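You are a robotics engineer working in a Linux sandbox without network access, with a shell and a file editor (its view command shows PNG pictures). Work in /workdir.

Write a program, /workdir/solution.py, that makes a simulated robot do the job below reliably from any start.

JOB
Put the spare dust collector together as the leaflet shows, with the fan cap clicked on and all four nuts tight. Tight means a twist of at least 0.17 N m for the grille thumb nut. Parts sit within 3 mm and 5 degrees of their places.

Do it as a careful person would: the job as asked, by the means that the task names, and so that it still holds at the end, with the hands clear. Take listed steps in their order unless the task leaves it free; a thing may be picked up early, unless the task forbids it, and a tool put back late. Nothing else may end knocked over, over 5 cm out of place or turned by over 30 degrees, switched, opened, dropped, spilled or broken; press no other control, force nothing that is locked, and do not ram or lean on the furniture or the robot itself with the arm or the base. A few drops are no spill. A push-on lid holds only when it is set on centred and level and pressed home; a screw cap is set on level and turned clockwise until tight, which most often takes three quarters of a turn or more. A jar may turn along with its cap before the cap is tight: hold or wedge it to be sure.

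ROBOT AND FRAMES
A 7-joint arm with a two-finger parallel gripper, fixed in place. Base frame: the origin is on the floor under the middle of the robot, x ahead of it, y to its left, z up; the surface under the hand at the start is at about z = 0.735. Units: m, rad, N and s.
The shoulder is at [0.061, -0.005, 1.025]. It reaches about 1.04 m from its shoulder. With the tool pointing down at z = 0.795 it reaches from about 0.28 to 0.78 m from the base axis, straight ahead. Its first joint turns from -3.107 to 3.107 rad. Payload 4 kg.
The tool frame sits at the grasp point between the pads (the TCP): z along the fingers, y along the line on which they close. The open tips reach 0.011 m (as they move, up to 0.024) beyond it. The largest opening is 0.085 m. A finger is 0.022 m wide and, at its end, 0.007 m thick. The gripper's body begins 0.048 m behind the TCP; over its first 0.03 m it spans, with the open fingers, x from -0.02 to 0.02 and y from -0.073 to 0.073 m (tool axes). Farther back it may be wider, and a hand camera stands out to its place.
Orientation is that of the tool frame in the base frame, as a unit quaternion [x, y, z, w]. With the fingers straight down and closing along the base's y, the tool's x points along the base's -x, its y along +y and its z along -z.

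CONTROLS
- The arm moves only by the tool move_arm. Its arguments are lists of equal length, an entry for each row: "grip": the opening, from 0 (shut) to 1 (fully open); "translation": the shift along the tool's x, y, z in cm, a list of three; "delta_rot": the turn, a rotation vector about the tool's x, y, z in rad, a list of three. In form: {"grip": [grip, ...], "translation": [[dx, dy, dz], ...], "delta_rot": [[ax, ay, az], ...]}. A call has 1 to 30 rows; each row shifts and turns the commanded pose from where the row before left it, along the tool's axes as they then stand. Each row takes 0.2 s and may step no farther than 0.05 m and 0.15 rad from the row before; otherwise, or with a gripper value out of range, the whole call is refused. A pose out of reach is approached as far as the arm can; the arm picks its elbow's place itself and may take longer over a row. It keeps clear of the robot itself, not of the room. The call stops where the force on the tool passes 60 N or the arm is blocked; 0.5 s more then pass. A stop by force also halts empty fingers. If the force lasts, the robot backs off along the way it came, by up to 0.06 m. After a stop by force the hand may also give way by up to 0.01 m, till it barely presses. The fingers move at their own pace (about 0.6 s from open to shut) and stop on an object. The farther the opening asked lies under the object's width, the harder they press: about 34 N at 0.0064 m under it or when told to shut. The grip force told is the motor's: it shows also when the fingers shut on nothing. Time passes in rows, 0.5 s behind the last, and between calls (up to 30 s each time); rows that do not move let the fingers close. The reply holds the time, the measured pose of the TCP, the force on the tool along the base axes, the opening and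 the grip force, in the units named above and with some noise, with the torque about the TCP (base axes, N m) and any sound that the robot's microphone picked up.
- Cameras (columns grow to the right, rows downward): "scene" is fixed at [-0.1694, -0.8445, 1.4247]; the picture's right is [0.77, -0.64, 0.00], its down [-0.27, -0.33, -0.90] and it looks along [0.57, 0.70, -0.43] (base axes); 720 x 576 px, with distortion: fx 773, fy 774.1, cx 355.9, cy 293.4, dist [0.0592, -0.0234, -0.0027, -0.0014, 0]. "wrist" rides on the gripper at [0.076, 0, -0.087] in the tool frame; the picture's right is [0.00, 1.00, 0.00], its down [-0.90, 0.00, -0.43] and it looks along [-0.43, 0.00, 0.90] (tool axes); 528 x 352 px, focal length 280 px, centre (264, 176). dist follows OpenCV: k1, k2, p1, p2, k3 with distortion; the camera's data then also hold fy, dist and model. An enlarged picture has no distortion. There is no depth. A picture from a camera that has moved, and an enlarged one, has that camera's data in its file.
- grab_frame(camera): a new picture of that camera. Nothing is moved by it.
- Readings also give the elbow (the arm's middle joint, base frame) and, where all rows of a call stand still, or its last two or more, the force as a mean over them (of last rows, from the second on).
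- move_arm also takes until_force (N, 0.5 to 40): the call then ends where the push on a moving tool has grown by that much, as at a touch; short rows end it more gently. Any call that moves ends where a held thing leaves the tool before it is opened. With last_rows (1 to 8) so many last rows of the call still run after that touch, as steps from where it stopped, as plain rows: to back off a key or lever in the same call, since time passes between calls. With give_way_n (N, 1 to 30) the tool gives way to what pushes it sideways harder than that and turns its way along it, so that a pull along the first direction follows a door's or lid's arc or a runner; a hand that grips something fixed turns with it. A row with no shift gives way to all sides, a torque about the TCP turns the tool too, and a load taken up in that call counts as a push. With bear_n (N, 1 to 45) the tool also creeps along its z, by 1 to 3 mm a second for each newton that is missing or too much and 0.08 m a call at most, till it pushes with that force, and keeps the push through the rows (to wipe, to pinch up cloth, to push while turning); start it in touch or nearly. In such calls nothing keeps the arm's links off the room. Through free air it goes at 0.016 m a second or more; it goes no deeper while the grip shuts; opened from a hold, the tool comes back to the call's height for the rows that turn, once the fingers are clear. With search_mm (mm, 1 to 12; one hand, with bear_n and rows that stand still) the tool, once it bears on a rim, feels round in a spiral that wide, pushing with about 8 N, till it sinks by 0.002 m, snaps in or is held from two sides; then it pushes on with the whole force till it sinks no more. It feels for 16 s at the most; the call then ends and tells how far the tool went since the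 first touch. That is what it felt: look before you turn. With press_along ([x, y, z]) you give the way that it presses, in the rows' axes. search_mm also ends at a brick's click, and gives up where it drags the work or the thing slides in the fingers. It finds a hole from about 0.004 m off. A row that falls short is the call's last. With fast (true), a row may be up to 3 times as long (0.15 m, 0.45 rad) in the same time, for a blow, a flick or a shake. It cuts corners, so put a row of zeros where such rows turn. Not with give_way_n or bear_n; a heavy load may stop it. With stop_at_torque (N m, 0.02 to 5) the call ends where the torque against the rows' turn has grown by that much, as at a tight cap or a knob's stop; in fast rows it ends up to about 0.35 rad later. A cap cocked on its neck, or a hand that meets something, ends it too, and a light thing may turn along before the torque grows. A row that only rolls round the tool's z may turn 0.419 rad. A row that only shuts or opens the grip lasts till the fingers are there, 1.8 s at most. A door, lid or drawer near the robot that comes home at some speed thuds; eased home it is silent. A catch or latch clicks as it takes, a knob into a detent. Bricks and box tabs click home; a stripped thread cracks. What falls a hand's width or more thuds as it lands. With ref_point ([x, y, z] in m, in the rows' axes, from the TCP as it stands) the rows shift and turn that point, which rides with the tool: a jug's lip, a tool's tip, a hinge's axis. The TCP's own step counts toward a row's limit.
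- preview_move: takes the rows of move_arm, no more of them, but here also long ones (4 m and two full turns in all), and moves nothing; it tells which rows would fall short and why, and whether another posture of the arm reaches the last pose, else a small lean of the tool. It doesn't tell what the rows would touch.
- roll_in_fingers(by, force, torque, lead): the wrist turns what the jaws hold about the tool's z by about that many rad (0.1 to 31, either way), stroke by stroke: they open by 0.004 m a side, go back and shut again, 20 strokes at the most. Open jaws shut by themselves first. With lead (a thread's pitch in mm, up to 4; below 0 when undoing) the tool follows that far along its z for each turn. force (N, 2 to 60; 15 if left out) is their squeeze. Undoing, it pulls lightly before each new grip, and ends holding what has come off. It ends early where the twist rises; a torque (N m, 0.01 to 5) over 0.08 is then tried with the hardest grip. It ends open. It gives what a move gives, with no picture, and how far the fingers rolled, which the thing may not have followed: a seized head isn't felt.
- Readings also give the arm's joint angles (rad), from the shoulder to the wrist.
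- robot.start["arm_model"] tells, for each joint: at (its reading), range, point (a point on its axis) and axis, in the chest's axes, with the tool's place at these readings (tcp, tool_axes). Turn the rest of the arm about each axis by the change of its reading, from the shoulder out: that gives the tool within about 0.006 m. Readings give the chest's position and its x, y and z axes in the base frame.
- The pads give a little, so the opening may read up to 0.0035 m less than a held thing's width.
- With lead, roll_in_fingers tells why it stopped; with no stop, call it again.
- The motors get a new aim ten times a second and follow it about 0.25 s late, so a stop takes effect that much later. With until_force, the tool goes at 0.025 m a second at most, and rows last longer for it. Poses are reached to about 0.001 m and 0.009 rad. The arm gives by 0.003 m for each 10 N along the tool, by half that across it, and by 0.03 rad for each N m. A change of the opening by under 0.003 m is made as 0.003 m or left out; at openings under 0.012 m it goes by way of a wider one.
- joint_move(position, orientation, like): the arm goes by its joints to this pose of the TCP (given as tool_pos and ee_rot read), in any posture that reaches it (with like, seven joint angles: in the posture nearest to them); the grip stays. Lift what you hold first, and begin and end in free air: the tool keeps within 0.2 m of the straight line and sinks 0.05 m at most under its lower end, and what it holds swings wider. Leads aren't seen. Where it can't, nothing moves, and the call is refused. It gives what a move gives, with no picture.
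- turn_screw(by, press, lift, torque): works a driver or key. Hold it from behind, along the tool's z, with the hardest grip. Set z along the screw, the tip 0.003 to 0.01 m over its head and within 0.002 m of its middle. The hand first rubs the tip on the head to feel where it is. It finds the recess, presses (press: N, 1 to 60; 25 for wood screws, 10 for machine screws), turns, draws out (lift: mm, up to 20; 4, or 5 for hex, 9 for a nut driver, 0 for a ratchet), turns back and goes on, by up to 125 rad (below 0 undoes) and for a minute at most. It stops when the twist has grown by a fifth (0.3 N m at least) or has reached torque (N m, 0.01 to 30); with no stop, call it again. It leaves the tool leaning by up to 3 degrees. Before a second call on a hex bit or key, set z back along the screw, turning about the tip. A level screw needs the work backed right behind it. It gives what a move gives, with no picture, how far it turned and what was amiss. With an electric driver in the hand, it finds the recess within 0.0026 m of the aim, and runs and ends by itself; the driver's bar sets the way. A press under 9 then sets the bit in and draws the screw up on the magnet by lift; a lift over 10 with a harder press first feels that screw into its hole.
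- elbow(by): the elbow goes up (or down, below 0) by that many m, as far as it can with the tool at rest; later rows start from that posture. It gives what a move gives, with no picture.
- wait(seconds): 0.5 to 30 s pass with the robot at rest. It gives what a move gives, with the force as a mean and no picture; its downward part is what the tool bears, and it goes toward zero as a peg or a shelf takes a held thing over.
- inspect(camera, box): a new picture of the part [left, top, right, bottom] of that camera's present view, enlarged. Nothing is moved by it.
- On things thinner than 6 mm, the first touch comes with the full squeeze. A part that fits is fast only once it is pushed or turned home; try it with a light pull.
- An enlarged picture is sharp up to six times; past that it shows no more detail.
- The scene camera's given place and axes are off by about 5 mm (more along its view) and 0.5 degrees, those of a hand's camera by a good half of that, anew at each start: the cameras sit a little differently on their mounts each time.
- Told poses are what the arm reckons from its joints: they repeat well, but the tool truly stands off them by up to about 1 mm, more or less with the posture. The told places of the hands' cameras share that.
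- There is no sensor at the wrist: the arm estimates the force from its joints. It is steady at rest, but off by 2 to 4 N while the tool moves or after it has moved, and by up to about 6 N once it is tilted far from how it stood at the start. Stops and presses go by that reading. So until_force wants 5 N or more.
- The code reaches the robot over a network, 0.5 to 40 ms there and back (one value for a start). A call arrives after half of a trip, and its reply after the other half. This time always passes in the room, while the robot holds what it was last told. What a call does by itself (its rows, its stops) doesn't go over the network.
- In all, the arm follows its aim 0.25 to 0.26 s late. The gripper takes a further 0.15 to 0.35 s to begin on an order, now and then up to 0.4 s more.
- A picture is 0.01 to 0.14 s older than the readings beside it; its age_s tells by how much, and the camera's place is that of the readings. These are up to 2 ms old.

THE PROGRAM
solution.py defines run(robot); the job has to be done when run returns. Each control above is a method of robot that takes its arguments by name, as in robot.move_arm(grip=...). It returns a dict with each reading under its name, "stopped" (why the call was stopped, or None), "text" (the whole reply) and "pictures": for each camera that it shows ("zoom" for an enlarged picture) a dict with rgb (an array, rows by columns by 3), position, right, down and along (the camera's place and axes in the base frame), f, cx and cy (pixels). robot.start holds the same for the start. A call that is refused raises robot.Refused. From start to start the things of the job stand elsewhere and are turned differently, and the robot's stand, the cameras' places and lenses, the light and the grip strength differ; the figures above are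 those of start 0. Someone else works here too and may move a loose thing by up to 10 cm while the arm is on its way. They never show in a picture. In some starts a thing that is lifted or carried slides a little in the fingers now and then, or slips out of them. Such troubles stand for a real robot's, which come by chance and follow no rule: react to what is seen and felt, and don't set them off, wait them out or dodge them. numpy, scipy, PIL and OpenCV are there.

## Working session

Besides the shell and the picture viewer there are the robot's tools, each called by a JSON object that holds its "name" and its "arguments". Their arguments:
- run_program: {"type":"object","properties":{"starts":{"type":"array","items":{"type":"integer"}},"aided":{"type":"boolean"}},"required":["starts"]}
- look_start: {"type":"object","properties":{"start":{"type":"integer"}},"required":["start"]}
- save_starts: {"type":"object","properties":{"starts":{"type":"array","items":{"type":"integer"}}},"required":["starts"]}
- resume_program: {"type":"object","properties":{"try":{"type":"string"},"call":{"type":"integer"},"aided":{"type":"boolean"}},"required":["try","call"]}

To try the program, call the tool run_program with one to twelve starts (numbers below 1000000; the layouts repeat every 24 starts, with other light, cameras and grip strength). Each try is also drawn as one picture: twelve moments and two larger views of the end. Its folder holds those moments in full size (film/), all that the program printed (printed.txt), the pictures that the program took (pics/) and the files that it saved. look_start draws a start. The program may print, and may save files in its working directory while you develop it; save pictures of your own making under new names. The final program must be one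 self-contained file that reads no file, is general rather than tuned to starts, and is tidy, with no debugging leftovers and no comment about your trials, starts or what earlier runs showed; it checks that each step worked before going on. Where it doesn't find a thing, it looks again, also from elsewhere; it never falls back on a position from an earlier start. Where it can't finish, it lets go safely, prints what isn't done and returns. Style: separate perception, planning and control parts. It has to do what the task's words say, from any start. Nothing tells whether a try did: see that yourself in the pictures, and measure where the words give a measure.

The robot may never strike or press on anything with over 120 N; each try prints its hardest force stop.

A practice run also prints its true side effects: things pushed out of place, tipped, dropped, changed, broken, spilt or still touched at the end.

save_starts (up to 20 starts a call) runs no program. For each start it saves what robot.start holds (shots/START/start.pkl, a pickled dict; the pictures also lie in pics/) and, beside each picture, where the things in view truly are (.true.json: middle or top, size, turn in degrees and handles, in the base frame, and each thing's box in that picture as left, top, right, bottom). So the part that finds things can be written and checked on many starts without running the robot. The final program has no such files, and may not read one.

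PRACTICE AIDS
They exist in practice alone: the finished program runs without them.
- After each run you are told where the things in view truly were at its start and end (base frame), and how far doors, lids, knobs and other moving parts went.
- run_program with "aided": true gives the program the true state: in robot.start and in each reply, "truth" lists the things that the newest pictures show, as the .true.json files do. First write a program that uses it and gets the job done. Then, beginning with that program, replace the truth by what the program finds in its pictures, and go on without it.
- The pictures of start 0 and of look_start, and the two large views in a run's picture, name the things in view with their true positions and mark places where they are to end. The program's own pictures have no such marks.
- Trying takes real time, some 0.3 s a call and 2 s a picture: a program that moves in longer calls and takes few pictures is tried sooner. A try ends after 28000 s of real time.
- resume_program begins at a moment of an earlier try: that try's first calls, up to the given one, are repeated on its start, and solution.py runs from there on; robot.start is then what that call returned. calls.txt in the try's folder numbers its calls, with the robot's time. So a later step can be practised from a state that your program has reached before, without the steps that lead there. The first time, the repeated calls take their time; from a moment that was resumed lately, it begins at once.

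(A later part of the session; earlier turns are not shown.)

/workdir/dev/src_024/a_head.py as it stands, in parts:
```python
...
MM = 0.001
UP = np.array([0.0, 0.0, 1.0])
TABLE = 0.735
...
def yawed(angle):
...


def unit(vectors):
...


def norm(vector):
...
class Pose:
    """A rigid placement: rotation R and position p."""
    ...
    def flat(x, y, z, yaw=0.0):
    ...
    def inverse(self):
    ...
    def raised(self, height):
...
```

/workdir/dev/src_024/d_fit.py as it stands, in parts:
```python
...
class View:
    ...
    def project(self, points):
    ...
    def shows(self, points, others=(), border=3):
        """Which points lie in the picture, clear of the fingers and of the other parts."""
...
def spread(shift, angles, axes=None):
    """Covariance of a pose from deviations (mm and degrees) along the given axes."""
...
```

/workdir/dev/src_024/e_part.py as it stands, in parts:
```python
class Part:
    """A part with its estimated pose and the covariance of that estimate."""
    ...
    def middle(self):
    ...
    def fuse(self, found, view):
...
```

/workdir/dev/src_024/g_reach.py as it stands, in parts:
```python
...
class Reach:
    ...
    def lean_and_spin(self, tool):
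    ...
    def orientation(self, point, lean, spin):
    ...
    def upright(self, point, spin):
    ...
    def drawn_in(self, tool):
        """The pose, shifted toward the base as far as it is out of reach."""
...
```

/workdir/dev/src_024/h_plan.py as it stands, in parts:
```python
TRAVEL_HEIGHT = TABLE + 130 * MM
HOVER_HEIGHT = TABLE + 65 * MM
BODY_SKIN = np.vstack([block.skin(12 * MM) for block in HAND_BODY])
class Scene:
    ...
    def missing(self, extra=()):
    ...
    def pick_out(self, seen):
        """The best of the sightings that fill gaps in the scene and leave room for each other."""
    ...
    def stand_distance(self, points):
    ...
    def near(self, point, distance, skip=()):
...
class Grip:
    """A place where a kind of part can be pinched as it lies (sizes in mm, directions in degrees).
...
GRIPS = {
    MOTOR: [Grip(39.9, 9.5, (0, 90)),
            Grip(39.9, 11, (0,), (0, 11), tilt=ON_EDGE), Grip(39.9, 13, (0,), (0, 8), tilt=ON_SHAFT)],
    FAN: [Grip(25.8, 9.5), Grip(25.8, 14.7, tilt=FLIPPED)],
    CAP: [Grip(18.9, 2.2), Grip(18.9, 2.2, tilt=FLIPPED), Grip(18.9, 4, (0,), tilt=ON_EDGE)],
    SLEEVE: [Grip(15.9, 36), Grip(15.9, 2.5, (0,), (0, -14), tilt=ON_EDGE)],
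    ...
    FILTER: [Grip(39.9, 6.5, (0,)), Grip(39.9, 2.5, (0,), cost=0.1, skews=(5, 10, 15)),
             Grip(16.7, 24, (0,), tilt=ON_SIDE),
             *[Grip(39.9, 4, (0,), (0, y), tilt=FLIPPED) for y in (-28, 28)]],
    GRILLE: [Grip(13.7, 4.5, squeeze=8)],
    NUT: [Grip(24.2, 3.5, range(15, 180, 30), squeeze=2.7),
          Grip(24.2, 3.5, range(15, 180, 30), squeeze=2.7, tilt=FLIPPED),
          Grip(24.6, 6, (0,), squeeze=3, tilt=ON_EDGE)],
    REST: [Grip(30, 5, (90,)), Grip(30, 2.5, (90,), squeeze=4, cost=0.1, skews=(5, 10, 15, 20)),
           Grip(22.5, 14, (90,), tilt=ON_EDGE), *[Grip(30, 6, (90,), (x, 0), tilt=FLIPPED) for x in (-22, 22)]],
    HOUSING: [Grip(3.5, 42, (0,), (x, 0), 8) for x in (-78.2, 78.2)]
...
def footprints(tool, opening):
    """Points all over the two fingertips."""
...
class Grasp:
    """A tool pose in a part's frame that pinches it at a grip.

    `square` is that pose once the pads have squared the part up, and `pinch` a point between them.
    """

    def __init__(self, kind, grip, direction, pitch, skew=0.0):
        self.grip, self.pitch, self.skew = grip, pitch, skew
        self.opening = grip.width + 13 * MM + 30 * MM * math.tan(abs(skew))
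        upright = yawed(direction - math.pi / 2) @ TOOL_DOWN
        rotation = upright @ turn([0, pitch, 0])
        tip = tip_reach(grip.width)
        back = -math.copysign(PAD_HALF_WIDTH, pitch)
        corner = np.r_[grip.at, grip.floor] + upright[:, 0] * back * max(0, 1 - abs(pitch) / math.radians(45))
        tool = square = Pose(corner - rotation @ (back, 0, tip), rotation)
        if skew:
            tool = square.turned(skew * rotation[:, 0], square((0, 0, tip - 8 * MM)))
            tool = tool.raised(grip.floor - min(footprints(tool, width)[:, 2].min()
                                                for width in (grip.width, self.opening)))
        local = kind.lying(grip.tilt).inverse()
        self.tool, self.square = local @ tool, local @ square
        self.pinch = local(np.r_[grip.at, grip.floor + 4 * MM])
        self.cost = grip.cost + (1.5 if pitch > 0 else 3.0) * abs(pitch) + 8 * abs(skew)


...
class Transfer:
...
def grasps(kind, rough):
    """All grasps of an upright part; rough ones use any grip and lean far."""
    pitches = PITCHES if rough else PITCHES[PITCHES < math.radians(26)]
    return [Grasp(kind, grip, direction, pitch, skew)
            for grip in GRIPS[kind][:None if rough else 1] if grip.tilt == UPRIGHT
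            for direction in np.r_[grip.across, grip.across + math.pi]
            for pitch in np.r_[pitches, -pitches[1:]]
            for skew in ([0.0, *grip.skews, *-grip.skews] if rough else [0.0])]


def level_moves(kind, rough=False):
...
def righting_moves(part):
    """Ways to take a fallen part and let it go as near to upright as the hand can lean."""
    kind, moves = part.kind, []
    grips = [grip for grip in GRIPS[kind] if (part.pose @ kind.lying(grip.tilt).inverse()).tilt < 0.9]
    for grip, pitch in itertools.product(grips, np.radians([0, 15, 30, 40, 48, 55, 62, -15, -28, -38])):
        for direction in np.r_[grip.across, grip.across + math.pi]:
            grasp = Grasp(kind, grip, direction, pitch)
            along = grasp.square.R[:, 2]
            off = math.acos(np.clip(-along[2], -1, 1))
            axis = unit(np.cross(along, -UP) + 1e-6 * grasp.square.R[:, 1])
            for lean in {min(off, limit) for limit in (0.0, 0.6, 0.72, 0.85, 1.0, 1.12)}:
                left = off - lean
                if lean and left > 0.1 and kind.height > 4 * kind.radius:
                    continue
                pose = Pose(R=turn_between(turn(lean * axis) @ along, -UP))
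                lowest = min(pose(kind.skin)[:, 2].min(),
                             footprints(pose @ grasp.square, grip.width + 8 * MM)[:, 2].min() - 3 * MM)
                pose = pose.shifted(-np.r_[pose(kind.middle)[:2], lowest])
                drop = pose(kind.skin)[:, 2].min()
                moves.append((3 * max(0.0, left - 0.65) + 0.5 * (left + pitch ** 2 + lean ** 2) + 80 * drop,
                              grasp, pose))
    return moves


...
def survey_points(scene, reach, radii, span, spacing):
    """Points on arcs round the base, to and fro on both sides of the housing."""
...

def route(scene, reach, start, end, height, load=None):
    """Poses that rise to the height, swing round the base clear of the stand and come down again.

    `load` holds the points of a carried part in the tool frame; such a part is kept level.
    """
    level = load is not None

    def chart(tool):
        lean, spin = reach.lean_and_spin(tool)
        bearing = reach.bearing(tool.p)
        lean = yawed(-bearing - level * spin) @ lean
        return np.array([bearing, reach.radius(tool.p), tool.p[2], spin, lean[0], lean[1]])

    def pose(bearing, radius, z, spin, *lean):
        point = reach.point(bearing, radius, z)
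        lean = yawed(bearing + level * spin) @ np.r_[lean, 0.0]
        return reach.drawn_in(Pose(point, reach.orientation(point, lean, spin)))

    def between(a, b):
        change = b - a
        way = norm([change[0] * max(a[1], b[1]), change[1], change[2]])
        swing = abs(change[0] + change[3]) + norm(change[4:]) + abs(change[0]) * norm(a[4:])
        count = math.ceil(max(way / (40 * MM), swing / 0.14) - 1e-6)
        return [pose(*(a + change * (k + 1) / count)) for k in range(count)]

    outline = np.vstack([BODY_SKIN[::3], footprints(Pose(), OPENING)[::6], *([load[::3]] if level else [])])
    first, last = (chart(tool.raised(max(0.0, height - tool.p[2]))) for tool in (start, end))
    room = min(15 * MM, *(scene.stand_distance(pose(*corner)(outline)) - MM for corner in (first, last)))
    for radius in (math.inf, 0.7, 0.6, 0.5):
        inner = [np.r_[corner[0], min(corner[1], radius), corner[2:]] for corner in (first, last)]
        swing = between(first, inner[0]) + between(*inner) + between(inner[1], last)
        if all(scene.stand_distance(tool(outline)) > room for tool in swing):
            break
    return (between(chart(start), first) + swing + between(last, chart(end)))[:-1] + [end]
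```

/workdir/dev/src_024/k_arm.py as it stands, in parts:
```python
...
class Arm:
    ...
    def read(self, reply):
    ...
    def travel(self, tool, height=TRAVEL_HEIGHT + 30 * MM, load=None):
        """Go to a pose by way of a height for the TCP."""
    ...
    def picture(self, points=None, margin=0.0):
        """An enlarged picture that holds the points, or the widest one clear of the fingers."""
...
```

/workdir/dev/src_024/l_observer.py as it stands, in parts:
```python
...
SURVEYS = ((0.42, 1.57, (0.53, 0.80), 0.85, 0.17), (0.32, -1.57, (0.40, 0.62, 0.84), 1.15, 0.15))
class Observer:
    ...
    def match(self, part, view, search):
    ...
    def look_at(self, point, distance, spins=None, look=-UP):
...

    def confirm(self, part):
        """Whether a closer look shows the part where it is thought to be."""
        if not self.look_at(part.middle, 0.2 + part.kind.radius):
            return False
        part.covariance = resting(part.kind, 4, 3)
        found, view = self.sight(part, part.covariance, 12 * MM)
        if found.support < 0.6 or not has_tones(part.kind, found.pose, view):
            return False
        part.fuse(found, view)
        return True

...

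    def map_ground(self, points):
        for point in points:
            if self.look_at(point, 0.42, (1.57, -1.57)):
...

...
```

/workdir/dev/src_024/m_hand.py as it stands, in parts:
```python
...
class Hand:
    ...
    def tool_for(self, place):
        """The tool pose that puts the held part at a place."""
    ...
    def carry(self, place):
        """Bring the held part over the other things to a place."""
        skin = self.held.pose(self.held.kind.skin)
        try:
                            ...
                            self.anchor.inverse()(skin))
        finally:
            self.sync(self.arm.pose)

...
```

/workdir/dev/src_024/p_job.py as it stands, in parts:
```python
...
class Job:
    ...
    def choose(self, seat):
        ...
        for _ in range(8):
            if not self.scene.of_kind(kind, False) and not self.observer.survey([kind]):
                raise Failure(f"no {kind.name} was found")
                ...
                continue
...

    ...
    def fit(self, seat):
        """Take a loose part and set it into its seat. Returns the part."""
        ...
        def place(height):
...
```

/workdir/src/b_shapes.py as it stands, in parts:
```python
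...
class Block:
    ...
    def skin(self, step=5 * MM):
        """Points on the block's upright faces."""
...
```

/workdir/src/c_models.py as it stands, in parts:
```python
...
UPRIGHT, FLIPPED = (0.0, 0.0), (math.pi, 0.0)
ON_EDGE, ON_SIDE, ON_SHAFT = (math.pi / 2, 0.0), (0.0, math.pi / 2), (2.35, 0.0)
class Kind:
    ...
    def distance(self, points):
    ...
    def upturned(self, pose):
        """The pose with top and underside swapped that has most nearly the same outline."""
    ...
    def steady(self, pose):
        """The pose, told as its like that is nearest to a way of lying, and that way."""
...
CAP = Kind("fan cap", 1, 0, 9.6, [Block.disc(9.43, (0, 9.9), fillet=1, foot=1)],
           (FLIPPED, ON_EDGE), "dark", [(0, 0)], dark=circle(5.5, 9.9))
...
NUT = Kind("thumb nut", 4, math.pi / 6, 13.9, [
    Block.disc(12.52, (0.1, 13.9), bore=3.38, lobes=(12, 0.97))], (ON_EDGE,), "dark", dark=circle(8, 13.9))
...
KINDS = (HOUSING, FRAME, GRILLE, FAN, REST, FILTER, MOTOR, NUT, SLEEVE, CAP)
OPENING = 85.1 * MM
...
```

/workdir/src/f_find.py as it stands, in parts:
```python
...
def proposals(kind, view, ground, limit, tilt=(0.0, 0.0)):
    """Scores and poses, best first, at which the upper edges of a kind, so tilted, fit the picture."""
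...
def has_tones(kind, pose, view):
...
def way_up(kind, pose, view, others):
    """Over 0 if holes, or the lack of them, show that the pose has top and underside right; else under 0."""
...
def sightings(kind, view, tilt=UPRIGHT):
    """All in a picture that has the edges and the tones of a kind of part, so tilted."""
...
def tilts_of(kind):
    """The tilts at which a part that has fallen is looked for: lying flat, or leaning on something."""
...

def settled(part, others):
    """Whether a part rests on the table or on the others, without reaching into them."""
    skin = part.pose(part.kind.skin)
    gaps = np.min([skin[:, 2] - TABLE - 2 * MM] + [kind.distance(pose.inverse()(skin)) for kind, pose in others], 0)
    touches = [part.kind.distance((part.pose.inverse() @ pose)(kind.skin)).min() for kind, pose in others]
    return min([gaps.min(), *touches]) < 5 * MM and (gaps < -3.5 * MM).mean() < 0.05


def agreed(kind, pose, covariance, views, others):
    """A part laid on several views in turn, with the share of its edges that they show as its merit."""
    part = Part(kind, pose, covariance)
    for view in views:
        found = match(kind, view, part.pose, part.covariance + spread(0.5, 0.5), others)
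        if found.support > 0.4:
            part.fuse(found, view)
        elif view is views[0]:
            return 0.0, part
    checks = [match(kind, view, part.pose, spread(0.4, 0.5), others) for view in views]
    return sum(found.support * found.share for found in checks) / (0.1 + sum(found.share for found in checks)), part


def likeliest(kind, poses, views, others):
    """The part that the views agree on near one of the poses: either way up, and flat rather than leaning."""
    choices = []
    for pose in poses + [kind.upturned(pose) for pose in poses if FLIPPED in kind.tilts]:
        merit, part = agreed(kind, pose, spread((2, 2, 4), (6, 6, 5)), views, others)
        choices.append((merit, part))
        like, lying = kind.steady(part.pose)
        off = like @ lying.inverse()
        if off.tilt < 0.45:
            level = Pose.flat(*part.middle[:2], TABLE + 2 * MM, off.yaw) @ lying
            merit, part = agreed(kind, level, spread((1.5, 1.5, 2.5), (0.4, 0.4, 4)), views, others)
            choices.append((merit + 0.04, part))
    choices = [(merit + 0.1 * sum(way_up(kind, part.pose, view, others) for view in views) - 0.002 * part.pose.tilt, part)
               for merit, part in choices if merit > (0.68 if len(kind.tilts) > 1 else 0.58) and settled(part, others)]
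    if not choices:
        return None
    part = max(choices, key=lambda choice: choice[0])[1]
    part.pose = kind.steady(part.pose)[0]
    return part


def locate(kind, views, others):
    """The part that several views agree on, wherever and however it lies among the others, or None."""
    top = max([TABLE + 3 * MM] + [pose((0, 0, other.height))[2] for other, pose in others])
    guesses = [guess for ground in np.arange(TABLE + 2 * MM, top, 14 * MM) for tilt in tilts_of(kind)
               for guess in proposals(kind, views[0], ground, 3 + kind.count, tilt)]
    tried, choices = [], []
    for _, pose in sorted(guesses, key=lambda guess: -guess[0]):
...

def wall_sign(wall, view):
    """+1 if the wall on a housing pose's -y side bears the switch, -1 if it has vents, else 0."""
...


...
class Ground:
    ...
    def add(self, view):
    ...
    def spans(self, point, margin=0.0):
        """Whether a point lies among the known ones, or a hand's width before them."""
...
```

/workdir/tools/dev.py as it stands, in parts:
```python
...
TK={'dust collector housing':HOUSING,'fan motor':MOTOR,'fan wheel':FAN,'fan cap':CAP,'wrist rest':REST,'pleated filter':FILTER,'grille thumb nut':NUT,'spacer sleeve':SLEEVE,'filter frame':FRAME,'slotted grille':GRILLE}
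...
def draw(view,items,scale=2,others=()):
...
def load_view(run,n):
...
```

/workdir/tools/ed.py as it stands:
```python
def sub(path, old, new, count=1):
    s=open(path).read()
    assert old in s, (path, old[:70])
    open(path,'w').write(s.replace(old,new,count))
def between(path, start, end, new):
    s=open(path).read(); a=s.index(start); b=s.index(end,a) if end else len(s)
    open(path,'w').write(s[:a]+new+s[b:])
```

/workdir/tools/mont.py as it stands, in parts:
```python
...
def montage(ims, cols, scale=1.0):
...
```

View /workdir/view/a.png

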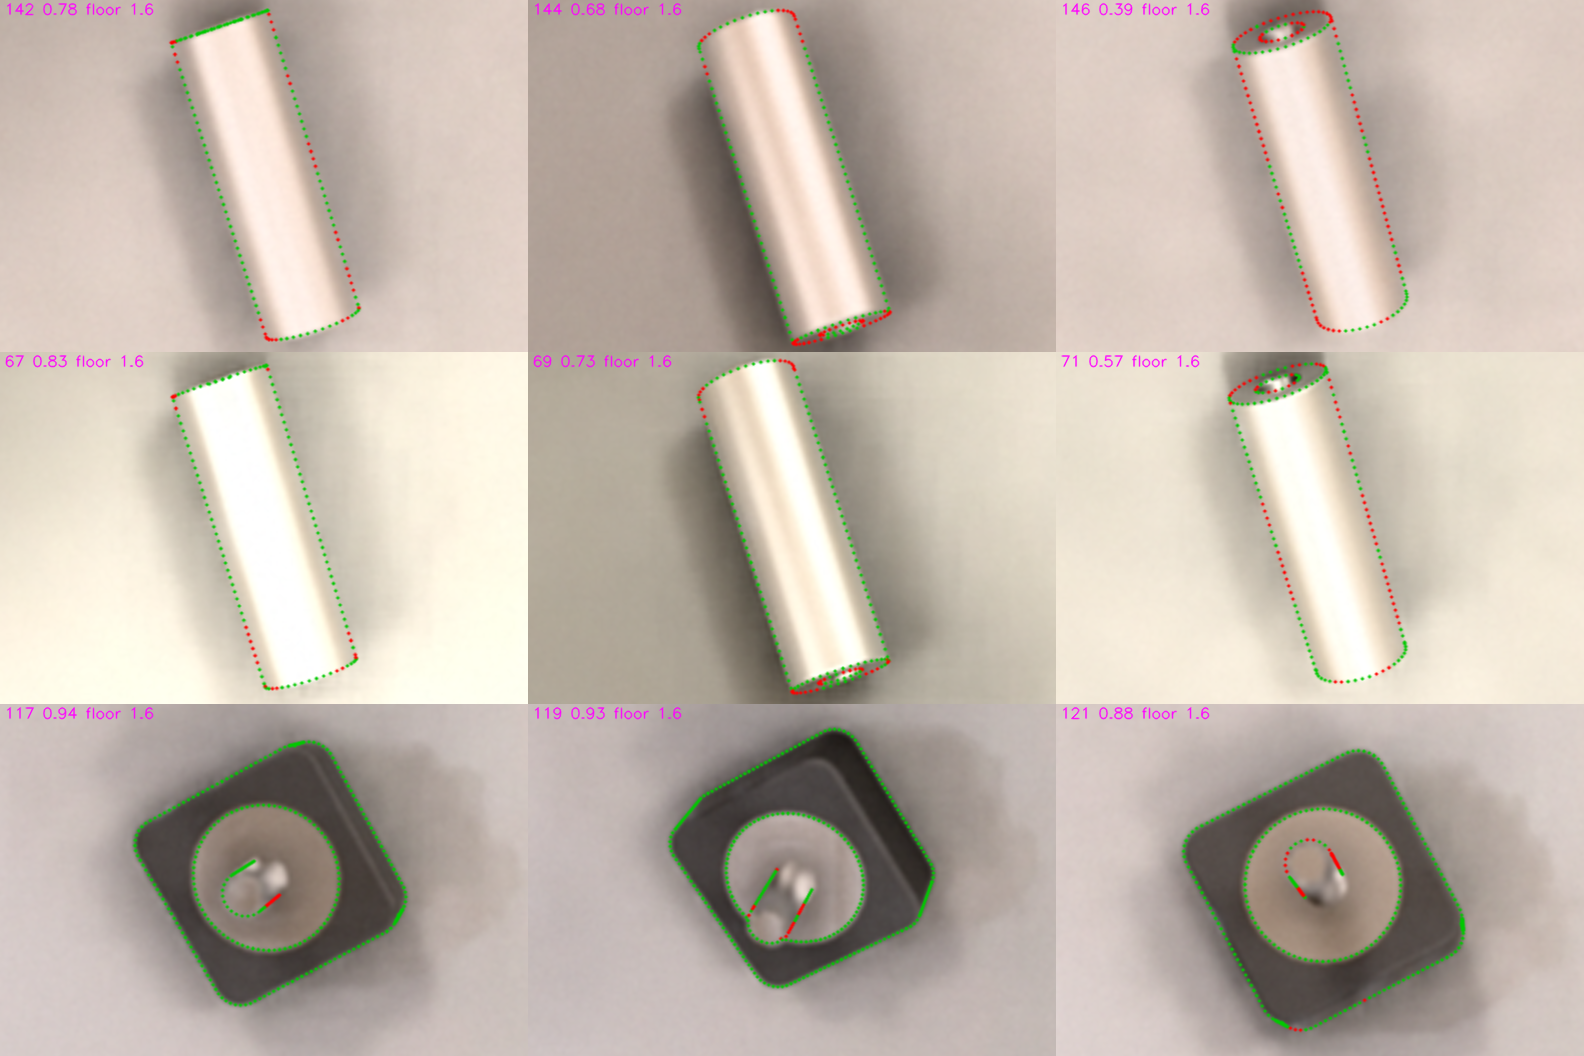

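```bash
cd /workdir; cat > tools/t_neg.py <<'E'
exec(open('/workdir/tools/dev.py').read())
cv2.setNumThreads(1)
KN={k.name:k for k in KINDS}
_ag=agreed; GOT=[]
def agreed(*a):
    r=_ag(*a); GOT.append(r); return r
def case(a):
    f,name=a; kind=KN[name]; GOT.clear()
    run=os.path.dirname(f); d=pickle.load(open(f,'rb'))
    views=[load_view(run,n) for n in d['views']]; others=[(KN[k],Pose(p,R)) for k,p,R in d['others']]
    p=locate(kind,views,others)
    true=[np.array(t['centre']) for t in d['truth'] if TK.get(t['name']) is kind]
    g=[(m,p) for m,p in GOT if m>0.3 and settled(p,others) and all(norm(p.middle-c)>0.012 for c in true)]
    return name,max([(round(m,2),round(math.degrees(p.pose.tilt)),run[-3:]+'/'+f[-7:-4]) for m,p in g],default=(0,0,''))
if __name__=='__main__':
    from multiprocessing import Pool
    fs=[f for a in sys.argv[2:] for f in sorted(glob.glob(a+'/loc*.pkl'))]
    jobs=[(f,k) for k in sys.argv[1].split(',') for f in fs if pickle.load(open(f,'rb'))['kind']!=k]
    with Pool(2) as P: R=P.map(case,jobs)
    for k in sys.argv[1].split(','): print(k,sorted([r for n,r in R if n==k],reverse=True)[:8])
E
export OMP_NUM_THREADS=1 OPENBLAS_NUM_THREADS=1
python3 - <<'E'
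import pickle,numpy as np
d=pickle.load(open('runs/024_start102/loc117.pkl','rb')); print([(k,np.round(p,3)) for k,p,R in d['others']]); print([(t['name'],t['centre']) for t in d['truth']])
E
grep -n "find_parts\|confirm\|SETB" runs/024_start102/log.txt | head -5 | cut -c1-900
time python3 tools/t_neg.py "spacer sleeve,fan cap,thumb nut" runs/024_start{106,97,101,102,104,105,110}
```

```text
[]
[('dust collector housing', [0.643, 0.079, 0.784]), ('fan motor', [0.411, 0.342, 0.757]), ('fan wheel', [0.679, 0.329, 0.747]), ('spacer sleeve', [0.776, -0.111, 0.764]), ('spacer sleeve', [0.684, -0.159, 0.764]), ('spacer sleeve', [0.65, -0.083, 0.764]), ('spacer sleeve', [0.73, -0.147, 0.764]), ('filter frame', [0.695, 0.498, 0.75]), ('pleated filter', [0.57, 0.456, 0.747]), ('pleated filter', [0.565, -0.337, 0.747]), ('slotted grille', [0.728, -0.322, 0.756]), ('wrist rest', [0.763, 0.332, 0.751]), ('fan cap', [0.429, 0.469, 0.74]), ('grille thumb nut', [0.593, -0.098, 0.746]), ('grille thumb nut', [0.593, -0.156, 0.746]), ('grille thumb nut', [0.546, -0.196, 0.746])]
3:#5 t7 r5 confirm True housing [644.5 79.0 1.0 y55.5 t0.5] TRUE [643.  79.  49.] foot 0 yaw 146.0 tilt 0
9:#111 t129 r132 find_parts sing[643.0 79.1 -0.0 y145.6 t0.1] rame[696.2 496.8 4.3 y90.0 t0.5] ille[727.7 -322.7 13.2 y-157.2 t0.2] heel[680.3 330.2 3.9 y12.3 t0.8] rest[763.6 331.4 4.5 y90.1 t1.4] lter[571.1 456.8 2.3 y166.7 t2.2] lter[565.1 -337.1 2.7 y21.6 t1.0] otor[411.5 279.8 -0.9 y83.7 t0.2]  nut[593.1 -97.8 3.7 y-0.1 t0.1]  nut[473.2 -77.2 -1.5 y10.4 t0.2]  nut[592.4 -156.2 7.5 y29.2 t0.2]  nut[545.7 -196.0 5.0 y10.4 t0.2] eeve[731.2 -146.5 1.6 y0.0 t0.1] eeve[777.9 -111.4 1.7 y0.1 t0.3] eeve[683.3 -161.1 0.5 y1.1 t0.4]  cap[429.5 470.1 0.5 y8.0 t0.2] eeve[650.1 -84.1 2.1 y0.0 t0.3]
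11:#113 t133 r135 take SETBACK the motor is not where it was
12:#113 t133 r135 fetch SETBACK the motor is not where it was
28:#150 t186 r178 take SETBACK the thumb nut is not where it was
spacer sleeve [(np.float64(0.76), 121, '105/242'), (np.float64(0.66), 104, '110/248'), (np.float64(0.64), 91, '104/202'), (np.float64(0.6), 89, 't97/234'), (np.float64(0.59), 106, '101/220'), (np.float64(0.59), 90, '105/106'), (np.float64(0.58), 85, '101/109'), (np.float64(0.57), 94, 't97/127')]
fan cap [(np.float64(0.87), 99, '101/109'), (np.float64(0.79), 70, '106/093'), (np.float64(0.78), 141, '106/153'), (np.float64(0.77), 101, 't97/197'), (np.float64(0.71), 11, '110/248'), (np.float64(0.68), 55, 't97/209'), (np.float64(0.67), 83, '104/202'), (np.float64(0.66), 100, '105/106')]
thumb nut [(np.float64(0.91), 0, '104/099'), (np.float64(0.8), 122, 't97/127'), (np.float64(0.79), 90, '105/242'), (np.float64(0.74), 88, 't97/197'), (np.float64(0.73), 2, '102/279'), (np.float64(0.72), 82, '101/109'), (np.float64(0.71), 99, 't97/234'), (np.float64(0.7), 89, '104/068')]
real	3m7.499s
user	5m44.596s
sys	0m1.773s
```

```bash
cd /workdir; python3 - <<'E'
exec(open('tools/ed.py').read())
f='src/f_find.py'
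sub(f,'''    gaps = np.min([skin[:, 2] - TABLE - 2 * MM] + [kind.distance(pose.inverse()(skin)) for kind, pose in others], 0)
    touches = [part.kind.distance((part.pose.inverse() @ pose)(kind.skin)).min() for kind, pose in others]
    return min([gaps.min(), *touches]) < 5 * MM and (gaps < -3.5 * MM).mean() < 0.05
''','''    gaps = np.min([skin[:, 2] - TABLE] + [kind.distance(pose.inverse()(skin)) for kind, pose in others], 0)
    touches = [part.kind.distance((part.pose.inverse() @ pose)(kind.skin)).min() for kind, pose in others]
    return min([gaps.min() - 3 * MM, *touches]) < 5 * MM and (gaps < -4 * MM).mean() < 0.05
''')
t='tools/t_neg.py'
sub(t,"    p=locate(kind,views,others)\n","""    q=locate(KN[d['kind']],views,others); GOT.clear()
    if q: others.append((q.kind,q.pose))
    p=locate(kind,views,others)
""")
sub(t,"return name,max([(round(m,2),round(math.degrees(p.pose.tilt)),run[-3:]+'/'+f[-7:-4]) for m,p in g],default=(0,0,''))","""if not g: return name,(0,0,''),None
    m,p=max(g,key=lambda x:x[0]); v=views[0]; im=draw(v,[(kind,p.pose)],2,others); c=v.project(p.middle)*2
    im=cv2.getRectSubPix(im,(264,220),(float(c[0]),float(c[1]))); cv2.putText(im,f'{name} {m:.2f} z{(p.middle[2]-TABLE)*1000:.0f} t{math.degrees(p.pose.tilt):.0f}',(4,14),0,0.5,(255,0,255),1,cv2.LINE_AA)
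    return name,(round(float(m),2),round(math.degrees(p.pose.tilt)),run[-3:]+'/'+f[-7:-4]),im""")
sub(t,"    for k in sys.argv[1].split(','): print(k,sorted([r for n,r in R if n==k],reverse=True)[:8])","""    ims=[]
    for k in sys.argv[1].split(','):
        S=sorted([(r,im) for n,r,im in R if n==k],key=lambda x:-x[0][0])[:6]; print(k,[r for r,_ in S]); ims+=[im if im is not None else np.zeros((9,9,3),np.uint8) for _,im in S]
    cv2.imwrite('view/a.png',montage(ims,6))""")
E
export OMP_NUM_THREADS=1 OPENBLAS_NUM_THREADS=1
time python3 tools/t_neg.py "spacer sleeve,fan cap,thumb nut" runs/024_start{106,97,101,102,104,105,110}
```

```text
spacer sleeve [(0.76, 121, '105/242'), (0.66, 104, '110/248'), (0.61, 86, '101/109'), (0.59, 106, '101/220'), (0.59, 85, '104/202'), (0.57, 94, 't97/127')]
fan cap [(0.82, 98, '101/109'), (0.82, 90, '105/106'), (0.79, 70, '106/093'), (0.79, 90, 't97/197'), (0.78, 39, '106/153'), (0.75, 84, '104/202')]
thumb nut [(0.91, 1, '104/099'), (0.8, 121, 't97/127'), (0.79, 89, '105/242'), (0.74, 88, 't97/197'), (0.73, 2, '102/279'), (0.66, 96, 't97/234')]
real	7m40.603s
user	14m8.181s
sys	0m1.523s
```

View /workdir/view/a.png

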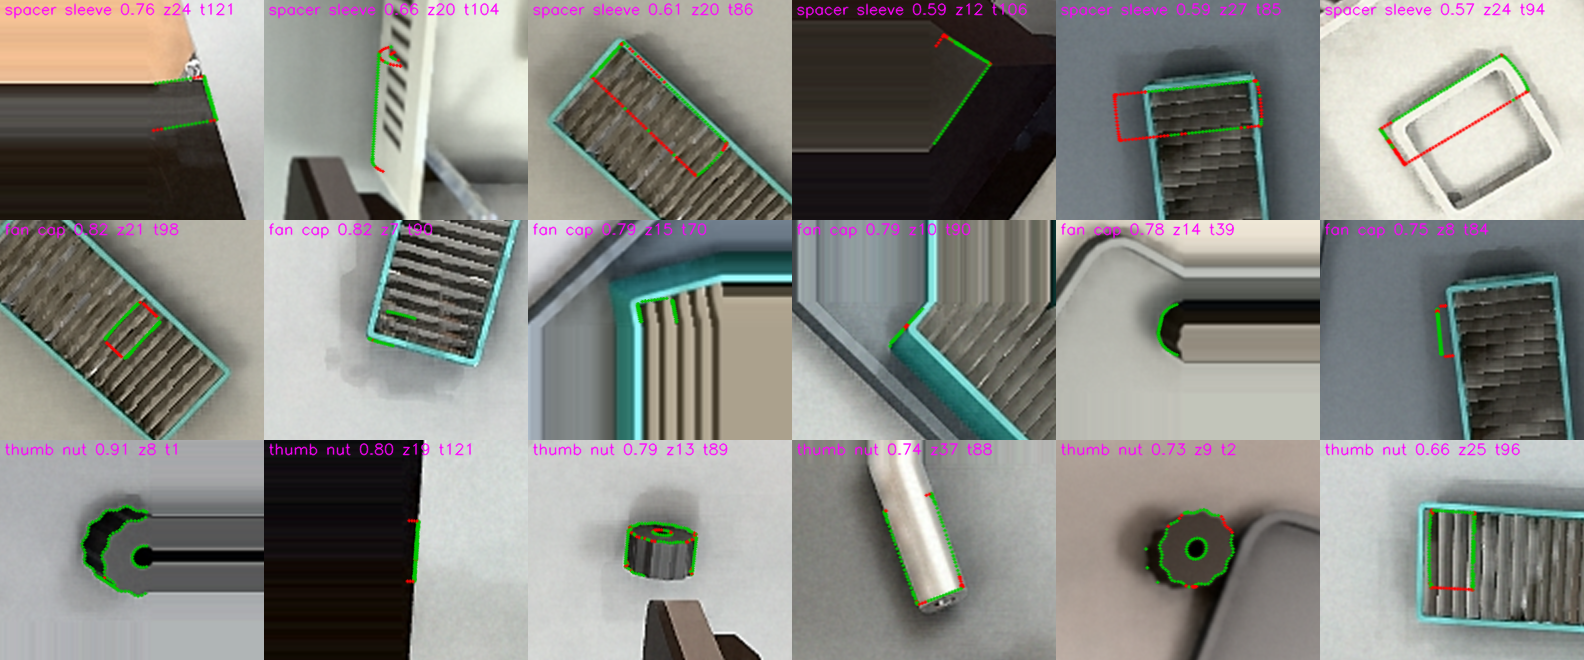

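```bash
cd /workdir; python3 - <<'E'
exec(open('tools/ed.py').read())
f='src/f_find.py'
between(f,'def agreed(','def wall_sign(','''def agreed(kind, pose, covariance, views, others):
    """A model laid on several views in turn: how well they show its edges (0 to 1), and the part."""
    part = Part(kind, pose, covariance)
    for view in views:
        found = match(kind, view, part.pose, part.covariance + spread(0.5, 0.5), others)
        if found.support > 0.35:
            part.fuse(found, view)
        elif view is views[0]:
            return 0.0, part
    checks = [match(kind, view, part.pose, spread(0.4, 0.5), others) for view in views]
    return (sum(found.support * found.share for found in checks)
            / sum(0.3 + 0.7 * found.share for found in checks)), part


def suspects(kind, views, others):
    """Up to four places, best first, where the views show what may be a part, however it lies."""
    top = max([TABLE + 3 * MM] + [pose((0, 0, other.height))[2] for other, pose in others])
    guesses = [guess for ground in np.arange(TABLE + 2 * MM, top, 14 * MM) for tilt in tilts_of(kind)
               for guess in proposals(kind, views[0], ground, 3 + kind.count, tilt)]
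    tried, fits, chosen = [], [], []
    for _, pose in sorted(guesses, key=lambda guess: -guess[0]):
        offsets = [pose.inverse() @ other for other in tried]
        if (len(tried) < 60 and not any(norm(off.p) < 5 * MM and off.tilt < 0.2 for off in offsets)
                and views[0].shows(pose(kind.skin), others).mean() > 0.3 and has_tones(kind, pose, views[0])):
            tried.append(pose)
            fits.append(agreed(kind, pose, spread((2, 2, 7), (7, 7, 5)), views, others))
    for merit, part in sorted(fits, key=lambda fit: -fit[0]):
        if (merit > 0.48 and settled(part, others, 12 * MM)
                and all(norm(part.middle - other.middle) > 12 * MM for other in chosen)):
            chosen.append(part)
    return chosen[:4]


def likeliest(kind, pose, views, others):
    """The merit and the part that views agree on near a pose: either way up, flat rather than leaning."""
    fits = []
    for guess in [pose, kind.upturned(pose)] if FLIPPED in kind.tilts else [pose]:
        merit, part = agreed(kind, guess, spread((3, 3, 4), (5, 5, 4)), views, others)
        fits.append((merit, part))
        like, lying = kind.steady(part.pose)
        off = like @ lying.inverse()
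        if off.tilt < 0.45:
            level = Pose.flat(*part.middle[:2], TABLE + 2 * MM, off.yaw) @ lying
            merit, part = agreed(kind, level, spread((1.5, 1.5, 2.5), (0.4, 0.4, 4)), views, others)
            fits.append((merit + 0.04, part))

    def rank(fit):
        votes = sum(way_up(kind, fit[1].pose, view, others) for view in views)
        return fit[0] + 0.1 * votes - 0.004 * fit[1].pose.tilt

    merit, part = max([fit for fit in fits if settled(fit[1], others)] or [(0.0, part)], key=rank)
    part.pose = kind.steady(part.pose)[0]
    return merit, part


''')
sub(f,'def settled(part, others):','def settled(part, others, gap=5 * MM):')
sub(f,'*touches]) < 5 * MM and','*touches]) < gap and')
o='src/l_observer.py'
between(o,'    def confirm(self, part):','    def map_ground(','''    def others(self, point, distance):
        return [(part.kind, part.pose) for part in self.scene.near(point, distance)]

    def examine(self, part):
        """Look closely, from three sides, at what may be a part. Returns the merit and the part."""
        kind, others, views = part.kind, self.others(part.middle, 0.12), []
        way = 0.4 * yawed(self.reach.bearing(part.middle))[:, 1]
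        if kind.holes and abs(part.pose.R[2, 2]) < 0.5:
            way = 0.8 * part.pose.R[:, 2] * (1, 1, 0)
        for side in (0, 1, -1):
            if self.look_at(part.middle, 0.2 + kind.radius, look=unit(side * way - UP)):
                views.append(self.arm.picture(part.pose(kind.skin), 12 * MM))
                if side == 0:
                    merit, part = agreed(kind, part.pose, spread((3, 3, 4), (4, 4, 4)), views, others)
                    if merit < 0.4 or not has_tones(kind, part.pose, views[0]):
                        return 0.0, part
        return likeliest(kind, part.pose, views, others) if views else (0.0, part)

    def adopt(self, parts):
        """Add the one of these that a close look shows best to the scene. Returns whether one is real."""
        best, least = None, 0.58
        for part in parts:
            merit, part = self.examine(part)
            if merit > least:
                best, least = part, merit
            if merit > 0.8:
                break
        if best is not None:
            self.scene.parts.append(best)
        return best is not None

    def trace(self, kind, point):
        """Look for a part that may have fallen near a point. Returns whether it is found."""
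        high = any(part.fitted for part in self.scene.near(point, 0.05))
        point = np.r_[point[:2], TABLE + (40 if high else 10) * MM]
        across = yawed(self.reach.bearing(point))[:, 1]
        views = [self.arm.picture([point], 85 * MM + kind.radius) for slant in (0.0, 0.3, -0.3)
                 if self.look_at(point, 0.3 + kind.radius, look=unit(slant * across - UP))]
        return bool(views) and self.adopt(suspects(kind, views, self.others(point, 0.17)))

    def search(self, kinds, points, distance, spins, thorough):
        """Look at the points for missing parts of these kinds. Returns whether all are found.

        A thorough search looks at all points and for upright parts; another ends at its find.
        """
        def wanted():
            return [kind for kind in self.scene.missing() if kind in kinds]

        seen = []
        for point in points:
            if wanted() and self.look_at(point, distance, spins):
                view = self.arm.picture()
                self.scene.ground.add(view)
                seen += [one for kind in wanted() for tilt in kind.tilts[:1 if thorough else None]
                         if tilt != FLIPPED for one in sightings(kind, view, tilt)]
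                while not thorough and (chosen := self.scene.pick_out(seen)):
                    seen.remove(chosen[0])
                    self.adopt(chosen[:1])
        self.scene.parts += self.scene.pick_out(seen)
        return not wanted()

    def survey(self, kinds, near=None):
        """Search the whole table, or outward from a point, and then more closely."""
        for distance, spin, *arcs in SURVEYS:
            points = survey_points(self.scene, self.reach, *arcs)
            if self.scene.ground.known:
                points = [point for point in points if self.scene.ground.spans(point, 0.12)]
            if near is not None:
                points = [np.r_[near[:2], TABLE], *sorted(points, key=lambda point: norm(point - near))]
            if self.search(kinds, points, distance, (spin, -spin), thorough=near is None):
                return True
        return False

''')
h='src/h_plan.py'
between(h,'def route(',None,'''def route(scene, reach, start, end, height, load=None):
    """Poses that rise to the height, swing round the base clear of the stand and come down again.

    A part that is carried as the `load` is kept level, and is lifted over tall things.
    """
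    level = load is not None

    def chart(tool):
        lean, spin = reach.lean_and_spin(tool)
        bearing = reach.bearing(tool.p)
        lean = yawed(-bearing - level * spin) @ lean
        return np.array([bearing, reach.radius(tool.p), tool.p[2], spin, lean[0], lean[1]])

    def pose(stage):
        bearing, radius, z, spin, *lean = stage
        point = reach.point(bearing, radius, z)
        lean = yawed(bearing + level * spin) @ np.r_[lean, 0.0]
        return reach.drawn_in(Pose(point, reach.orientation(point, lean, spin)))

    def between(a, b):
        change = b - a
        way = norm([change[0] * max(a[1], b[1]), change[1], change[2]])
        swing = abs(change[0] + change[3]) + norm(change[4:]) + abs(change[0]) * norm(a[4:])
        count = math.ceil(max(way / ((25 if level else 40) * MM), swing / 0.14) - 1e-6)
        return [a + change * (k + 1) / count for k in range(count)]

    def lack(points):
        """How much too low the points pass over tall things."""
        over = [points[np.hypot(*(points - part.middle)[:, :2].T) < part.kind.radius + 25 * MM, 2]
                for part in scene.parts if part is not load
                and part.pose(part.kind.skin)[:, 2].max() > HOVER_HEIGHT - 7 * MM]
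        return TRAVEL_HEIGHT - np.concatenate([[TRAVEL_HEIGHT], *over]).min()

    outline = np.vstack([BODY_SKIN[::3], footprints(Pose(), OPENING)[::6]])
    if level:
        outline = np.vstack([outline, (start.inverse() @ load.pose)(load.kind.skin[::3])])
    first, last = (chart(tool.raised(max(0.0, height - tool.p[2]))) for tool in (start, end))
    room = min(15 * MM, *(scene.stand_distance(pose(corner)(outline)) - MM for corner in (first, last)))
    for radius in (math.inf, 0.7, 0.6, 0.5):
        inner = [np.r_[corner[0], min(corner[1], radius), corner[2:]] for corner in (first, last)]
        swing = np.array([first, *between(first, inner[0]), *between(*inner), *between(inner[1], last)])
        if all(scene.stand_distance(pose(stage)(outline)) > room for stage in swing):
            break
    if level:
        index = np.arange(len(swing))
        lacks = np.array([lack(pose(stage)(outline)) for stage in swing])
        swing[:, 2] += (lacks - 25 * MM * np.maximum(np.abs(index[:, None] - index) - 1, 0)).max(1)
    stages = [*between(chart(start), swing[0]), *swing[1:], *between(swing[-1], chart(end))]
    return [pose(stage) for stage in stages[:-1]] + [end]
''')
m='src/m_hand.py'
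between(m,'''        """Bring the held part over the other things to a place."""''','''        finally:''','''        """Bring the held part to a place, low over the other things so that a fall would be short."""
        kind = self.held.kind
        hanging = self.anchor.p[2] - self.held.pose(kind.skin)[:, 2].min()
        try:
            self.arm.travel(self.tool_for(place), HOVER_HEIGHT + 8 * MM + 0.15 * kind.radius + hanging, self.held)
''')
j='src/p_job.py'
sub(j,"not self.observer.survey([kind]):","not self.observer.survey([kind], self.start):")
# grips
sub(h,'''             Grip(16.7, 24, (0,), tilt=ON_SIDE),
''','''             Grip(16.7, 24, (0,), tilt=ON_SIDE), Grip(39.9, 76, (0,), tilt=ON_EDGE),
''')
sub(h,"for y in (-28, 28)]],","for y in (-28, 0, 28)]],")
sub(h,'''           Grip(22.5, 14, (90,), tilt=ON_EDGE), *[Grip(30, 6, (90,), (x, 0), tilt=FLIPPED) for x in (-22, 22)]],''','''           Grip(24, 12, (90,), tilt=ON_EDGE), Grip(30, 62, (90,), tilt=ON_SIDE),
           *[Grip(30, 6, (90,), (x, 0), tilt=FLIPPED) for x in (-22, 0, 22)]],''')
sub(h,'''    NUT: [Grip(24.2, 3.5, range(15, 180, 30), squeeze=2.7),
          Grip(24.2, 3.5, range(15, 180, 30), squeeze=2.7, tilt=FLIPPED),
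          Grip(24.6''','''    NUT: [Grip(24.2, 3.5, range(15, 180, 30), squeeze=2.7), Grip(24.6''')
sub(h,"(0.0, 0.6, 0.72, 0.85, 1.0, 1.12)","(0.0, 0.6, 0.72, 0.85, 1.0, 1.12, 1.25, 1.36)")
E
cat tools/t_right.py
```

```text
exec(open('/workdir/tools/dev.py').read())
src=open('/workdir/dev/upset.py').read(); exec(src[:src.index('def upset(')])
def truth(s):
    f=sorted(glob.glob(f'/workdir/shots/{s}/pics/*scene*.true.json'))[0]
    T=json.load(open(f)); return T['things'] if isinstance(T,dict) else T
s=int(sys.argv[1]); rng=np.random.default_rng(s)
st=pickle.load(open(f'/workdir/shots/{s}/start.pkl','rb')); reach=Reach(st); sc=Scene()
sc.parts=[Part(TK[t['name']],tpose(t),spread(1,1)) for t in truth(s)]; sc.ground.map[:]=0
f=f'runs/017_start{s}/scene.pkl'
if os.path.exists(f): sc.ground.map=pickle.load(open(f,'rb'))['ground']
sc.ground.known=[np.array(st['tool_pos']),*(p.middle for p in sc.parts)]
for kind in (CAP,NUT,SLEEVE,FILTER,REST,FAN,MOTOR):
    part=min(sc.of_kind(kind,False),key=lambda p:reach.radius(p.middle)); home=part.pose
    for grip in GRIPS[kind]:
        if grip.tilt==UPRIGHT: continue
        part.pose=Pose.flat(*home.p,rng.uniform(0,6.3))@kind.lying(grip.tilt); out=[]
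        for step in range(2):
            t0=time.time(); spots=free_spots(sc,reach,part)
            T=plan_transfer(sc,reach,part,righting_moves(part),[Pose.flat(*spot,k*math.pi/6) for spot in spots for k in range(12)],0.06)
            if not T: out.append(f'NONE {len(spots)}'); break
            e=T.place@T.grasp.square
            out.append(f'pitch {np.degrees(T.grasp.pitch):.0f} lean {np.degrees(math.acos(-e.R[2,2])):.0f} left {np.degrees(T.place.tilt):.0f} drop {(T.place(kind.skin)[:,2].min()-TABLE)*1000:.1f} r{reach.radius(e.p):.2f} {time.time()-t0:.1f}s')
            part.pose=Pose.flat(*spots[0],rng.uniform(0,6.3))@kind.lying(grip.tilt)
        print(kind.name,np.degrees(grip.tilt),' | '.join(out),flush=True)
    part.pose=home
```

```bash
cd /workdir; python3 - <<'E'
exec(open('tools/ed.py').read())
h='src/h_plan.py'
sub(h,'''    `square` is that pose once the pads have squared the part up, and `pinch` a point between them.
    """

    def __init__(self, kind, grip, direction, pitch, skew=0.0):''','''    `square` is that pose once the pads have squared the part up, and `pinch` a point between them.
    With `aside` the part lies that far off the middle of the pads' width.
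    """

    def __init__(self, kind, grip, direction, pitch, skew=0.0, aside=0.0):''')
sub(h,"corner = np.r_[grip.at, grip.floor] + upright[:, 0] * back * max(0, 1 - abs(pitch) / math.radians(45))",
      "corner = np.r_[grip.at, grip.floor] + upright[:, 0] * (aside + back * max(0, 1 - abs(pitch) / math.radians(45)))")
sub(h,"+ 8 * abs(skew)\n","+ 8 * abs(skew) + 40 * abs(aside)\n")
sub(h,'''    return [Grasp(kind, grip, direction, pitch, skew)
''','''    return [Grasp(kind, grip, direction, pitch, skew, aside)
''')
sub(h,'''if rough else [0.0])]
''','''if rough else [0.0])
            for aside in ([0.0, -5.5 * MM, 5.5 * MM] if kind in (CAP, NUT) and pitch == 0 else [0.0])]
''')
t='tools/t_right.py'
sub(t,"""    for grip in GRIPS[kind]:
        if grip.tilt==UPRIGHT: continue
""","""    for grip in {g.tilt:g for g in GRIPS[kind]}.values():
        if grip.tilt==UPRIGHT: continue
""")
E
export OMP_NUM_THREADS=1 OPENBLAS_NUM_THREADS=1; (python3 tools/t_right.py 8 > /tmp/r8.txt &  python3 tools/t_right.py 13 > /tmp/r13.txt; wait); cat /tmp/r8.txt /tmp/r13.txt
```

```text
fan cap [180.   0.] pitch -38 lean 64 left 78 drop 11.1 r0.54 1.0s | pitch 62 lean 41 left 77 drop 6.9 r0.48 1.6s
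fan cap [90.  0.] pitch 0 lean 41 left 49 drop 4.3 r0.49 0.2s | pitch 15 lean 41 left 34 drop 5.4 r0.46 0.1s
thumb nut [90.  0.] pitch 15 lean 41 left 34 drop 2.6 r0.49 0.2s | pitch 55 lean 0 left 35 drop 0.0 r0.49 0.1s
spacer sleeve [90.  0.] pitch -28 lean 57 left 5 drop 0.0 r0.50 0.1s | pitch -28 lean 57 left 5 drop 0.0 r0.50 0.1s
filter [ 0. 90.] pitch -28 lean 57 left 33 drop 0.0 r0.42 0.3s | pitch -28 lean 57 left 33 drop 0.0 r0.43 0.3s
filter [90.  0.] pitch -28 lean 34 left 28 drop 0.0 r0.45 0.1s | pitch -28 lean 34 left 28 drop 0.0 r0.45 0.1s
filter [180.   0.] pitch 62 lean 57 left 61 drop 0.0 r0.41 1.3s | pitch 62 lean 57 left 61 drop 0.0 r0.44 0.6s
wrist rest [90.  0.] pitch 15 lean 49 left 41 drop 0.0 r0.46 0.2s | pitch 15 lean 49 left 41 drop 0.0 r0.48 0.2s
wrist rest [ 0. 90.] pitch 15 lean 72 left 33 drop 0.0 r0.48 0.1s | pitch -28 lean 34 left 28 drop 0.0 r0.45 0.1s
wrist rest [180.   0.] pitch 55 lean 49 left 76 drop 0.0 r0.48 0.8s | pitch -38 lean 78 left 64 drop 0.0 r0.46 0.1s
fan wheel [180.   0.] pitch -38 lean 78 left 64 drop 0.0 r0.48 1.6s | pitch -38 lean 78 left 64 drop 0.0 r0.47 1.3s
motor [90.  0.] pitch -28 lean 34 left 28 drop 0.0 r0.51 0.1s | pitch 30 lean 34 left 26 drop 0.0 r0.48 0.1s
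motor [134.65   0.  ] pitch 15 lean 41 left 34 drop 0.0 r0.48 0.1s | pitch 15 lean 72 left 33 drop 0.0 r0.52 0.1s
fan cap [180.   0.] pitch 62 lean 41 left 77 drop 7.0 r0.56 2.2s | pitch 62 lean 41 left 77 drop 6.9 r0.54 2.7s
fan cap [90.  0.] pitch -15 lean 41 left 34 drop 5.4 r0.55 0.1s | pitch 48 lean 0 left 42 drop 0.0 r0.55 0.1s
thumb nut [90.  0.] pitch 15 lean 41 left 34 drop 2.6 r0.51 0.1s | pitch 15 lean 41 left 34 drop 2.6 r0.51 0.1s
spacer sleeve [90.  0.] pitch -15 lean 72 left 3 drop 0.0 r0.54 0.2s | pitch -28 lean 57 left 5 drop 0.0 r0.52 0.1s
filter [ 0. 90.] pitch -28 lean 57 left 33 drop 0.0 r0.49 0.3s | pitch -28 lean 57 left 33 drop 0.0 r0.41 0.2s
filter [90.  0.] pitch 30 lean 34 left 26 drop 0.0 r0.47 0.1s | pitch 30 lean 34 left 26 drop 0.0 r0.47 0.1s
filter [180.   0.] pitch -38 lean 78 left 64 drop -0.0 r0.50 0.4s | pitch -38 lean 78 left 64 drop 0.0 r0.50 0.1s
wrist rest [90.  0.] NONE 3
wrist rest [ 0. 90.] pitch 30 lean 78 left 42 drop 0.0 r0.56 0.1s | pitch 30 lean 34 left 26 drop 0.0 r0.52 0.1s
wrist rest [180.   0.] pitch -38 lean 78 left 64 drop 0.0 r0.50 0.3s | pitch -38 lean 78 left 64 drop 0.0 r0.50 0.3s
fan wheel [180.   0.] pitch -38 lean 78 left 64 drop 0.0 r0.56 1.3s | pitch -38 lean 78 left 64 drop 0.0 r0.56 1.5s
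motor [90.  0.] pitch -28 lean 34 left 28 drop 0.0 r0.47 0.1s | pitch 30 lean 34 left 26 drop 0.0 r0.52 0.1s
motor [134.65   0.  ] pitch 0 lean 57 left 33 drop 0.0 r0.52 0.2s | pitch 15 lean 72 left 33 drop 0.0 r0.52 0.4s
```

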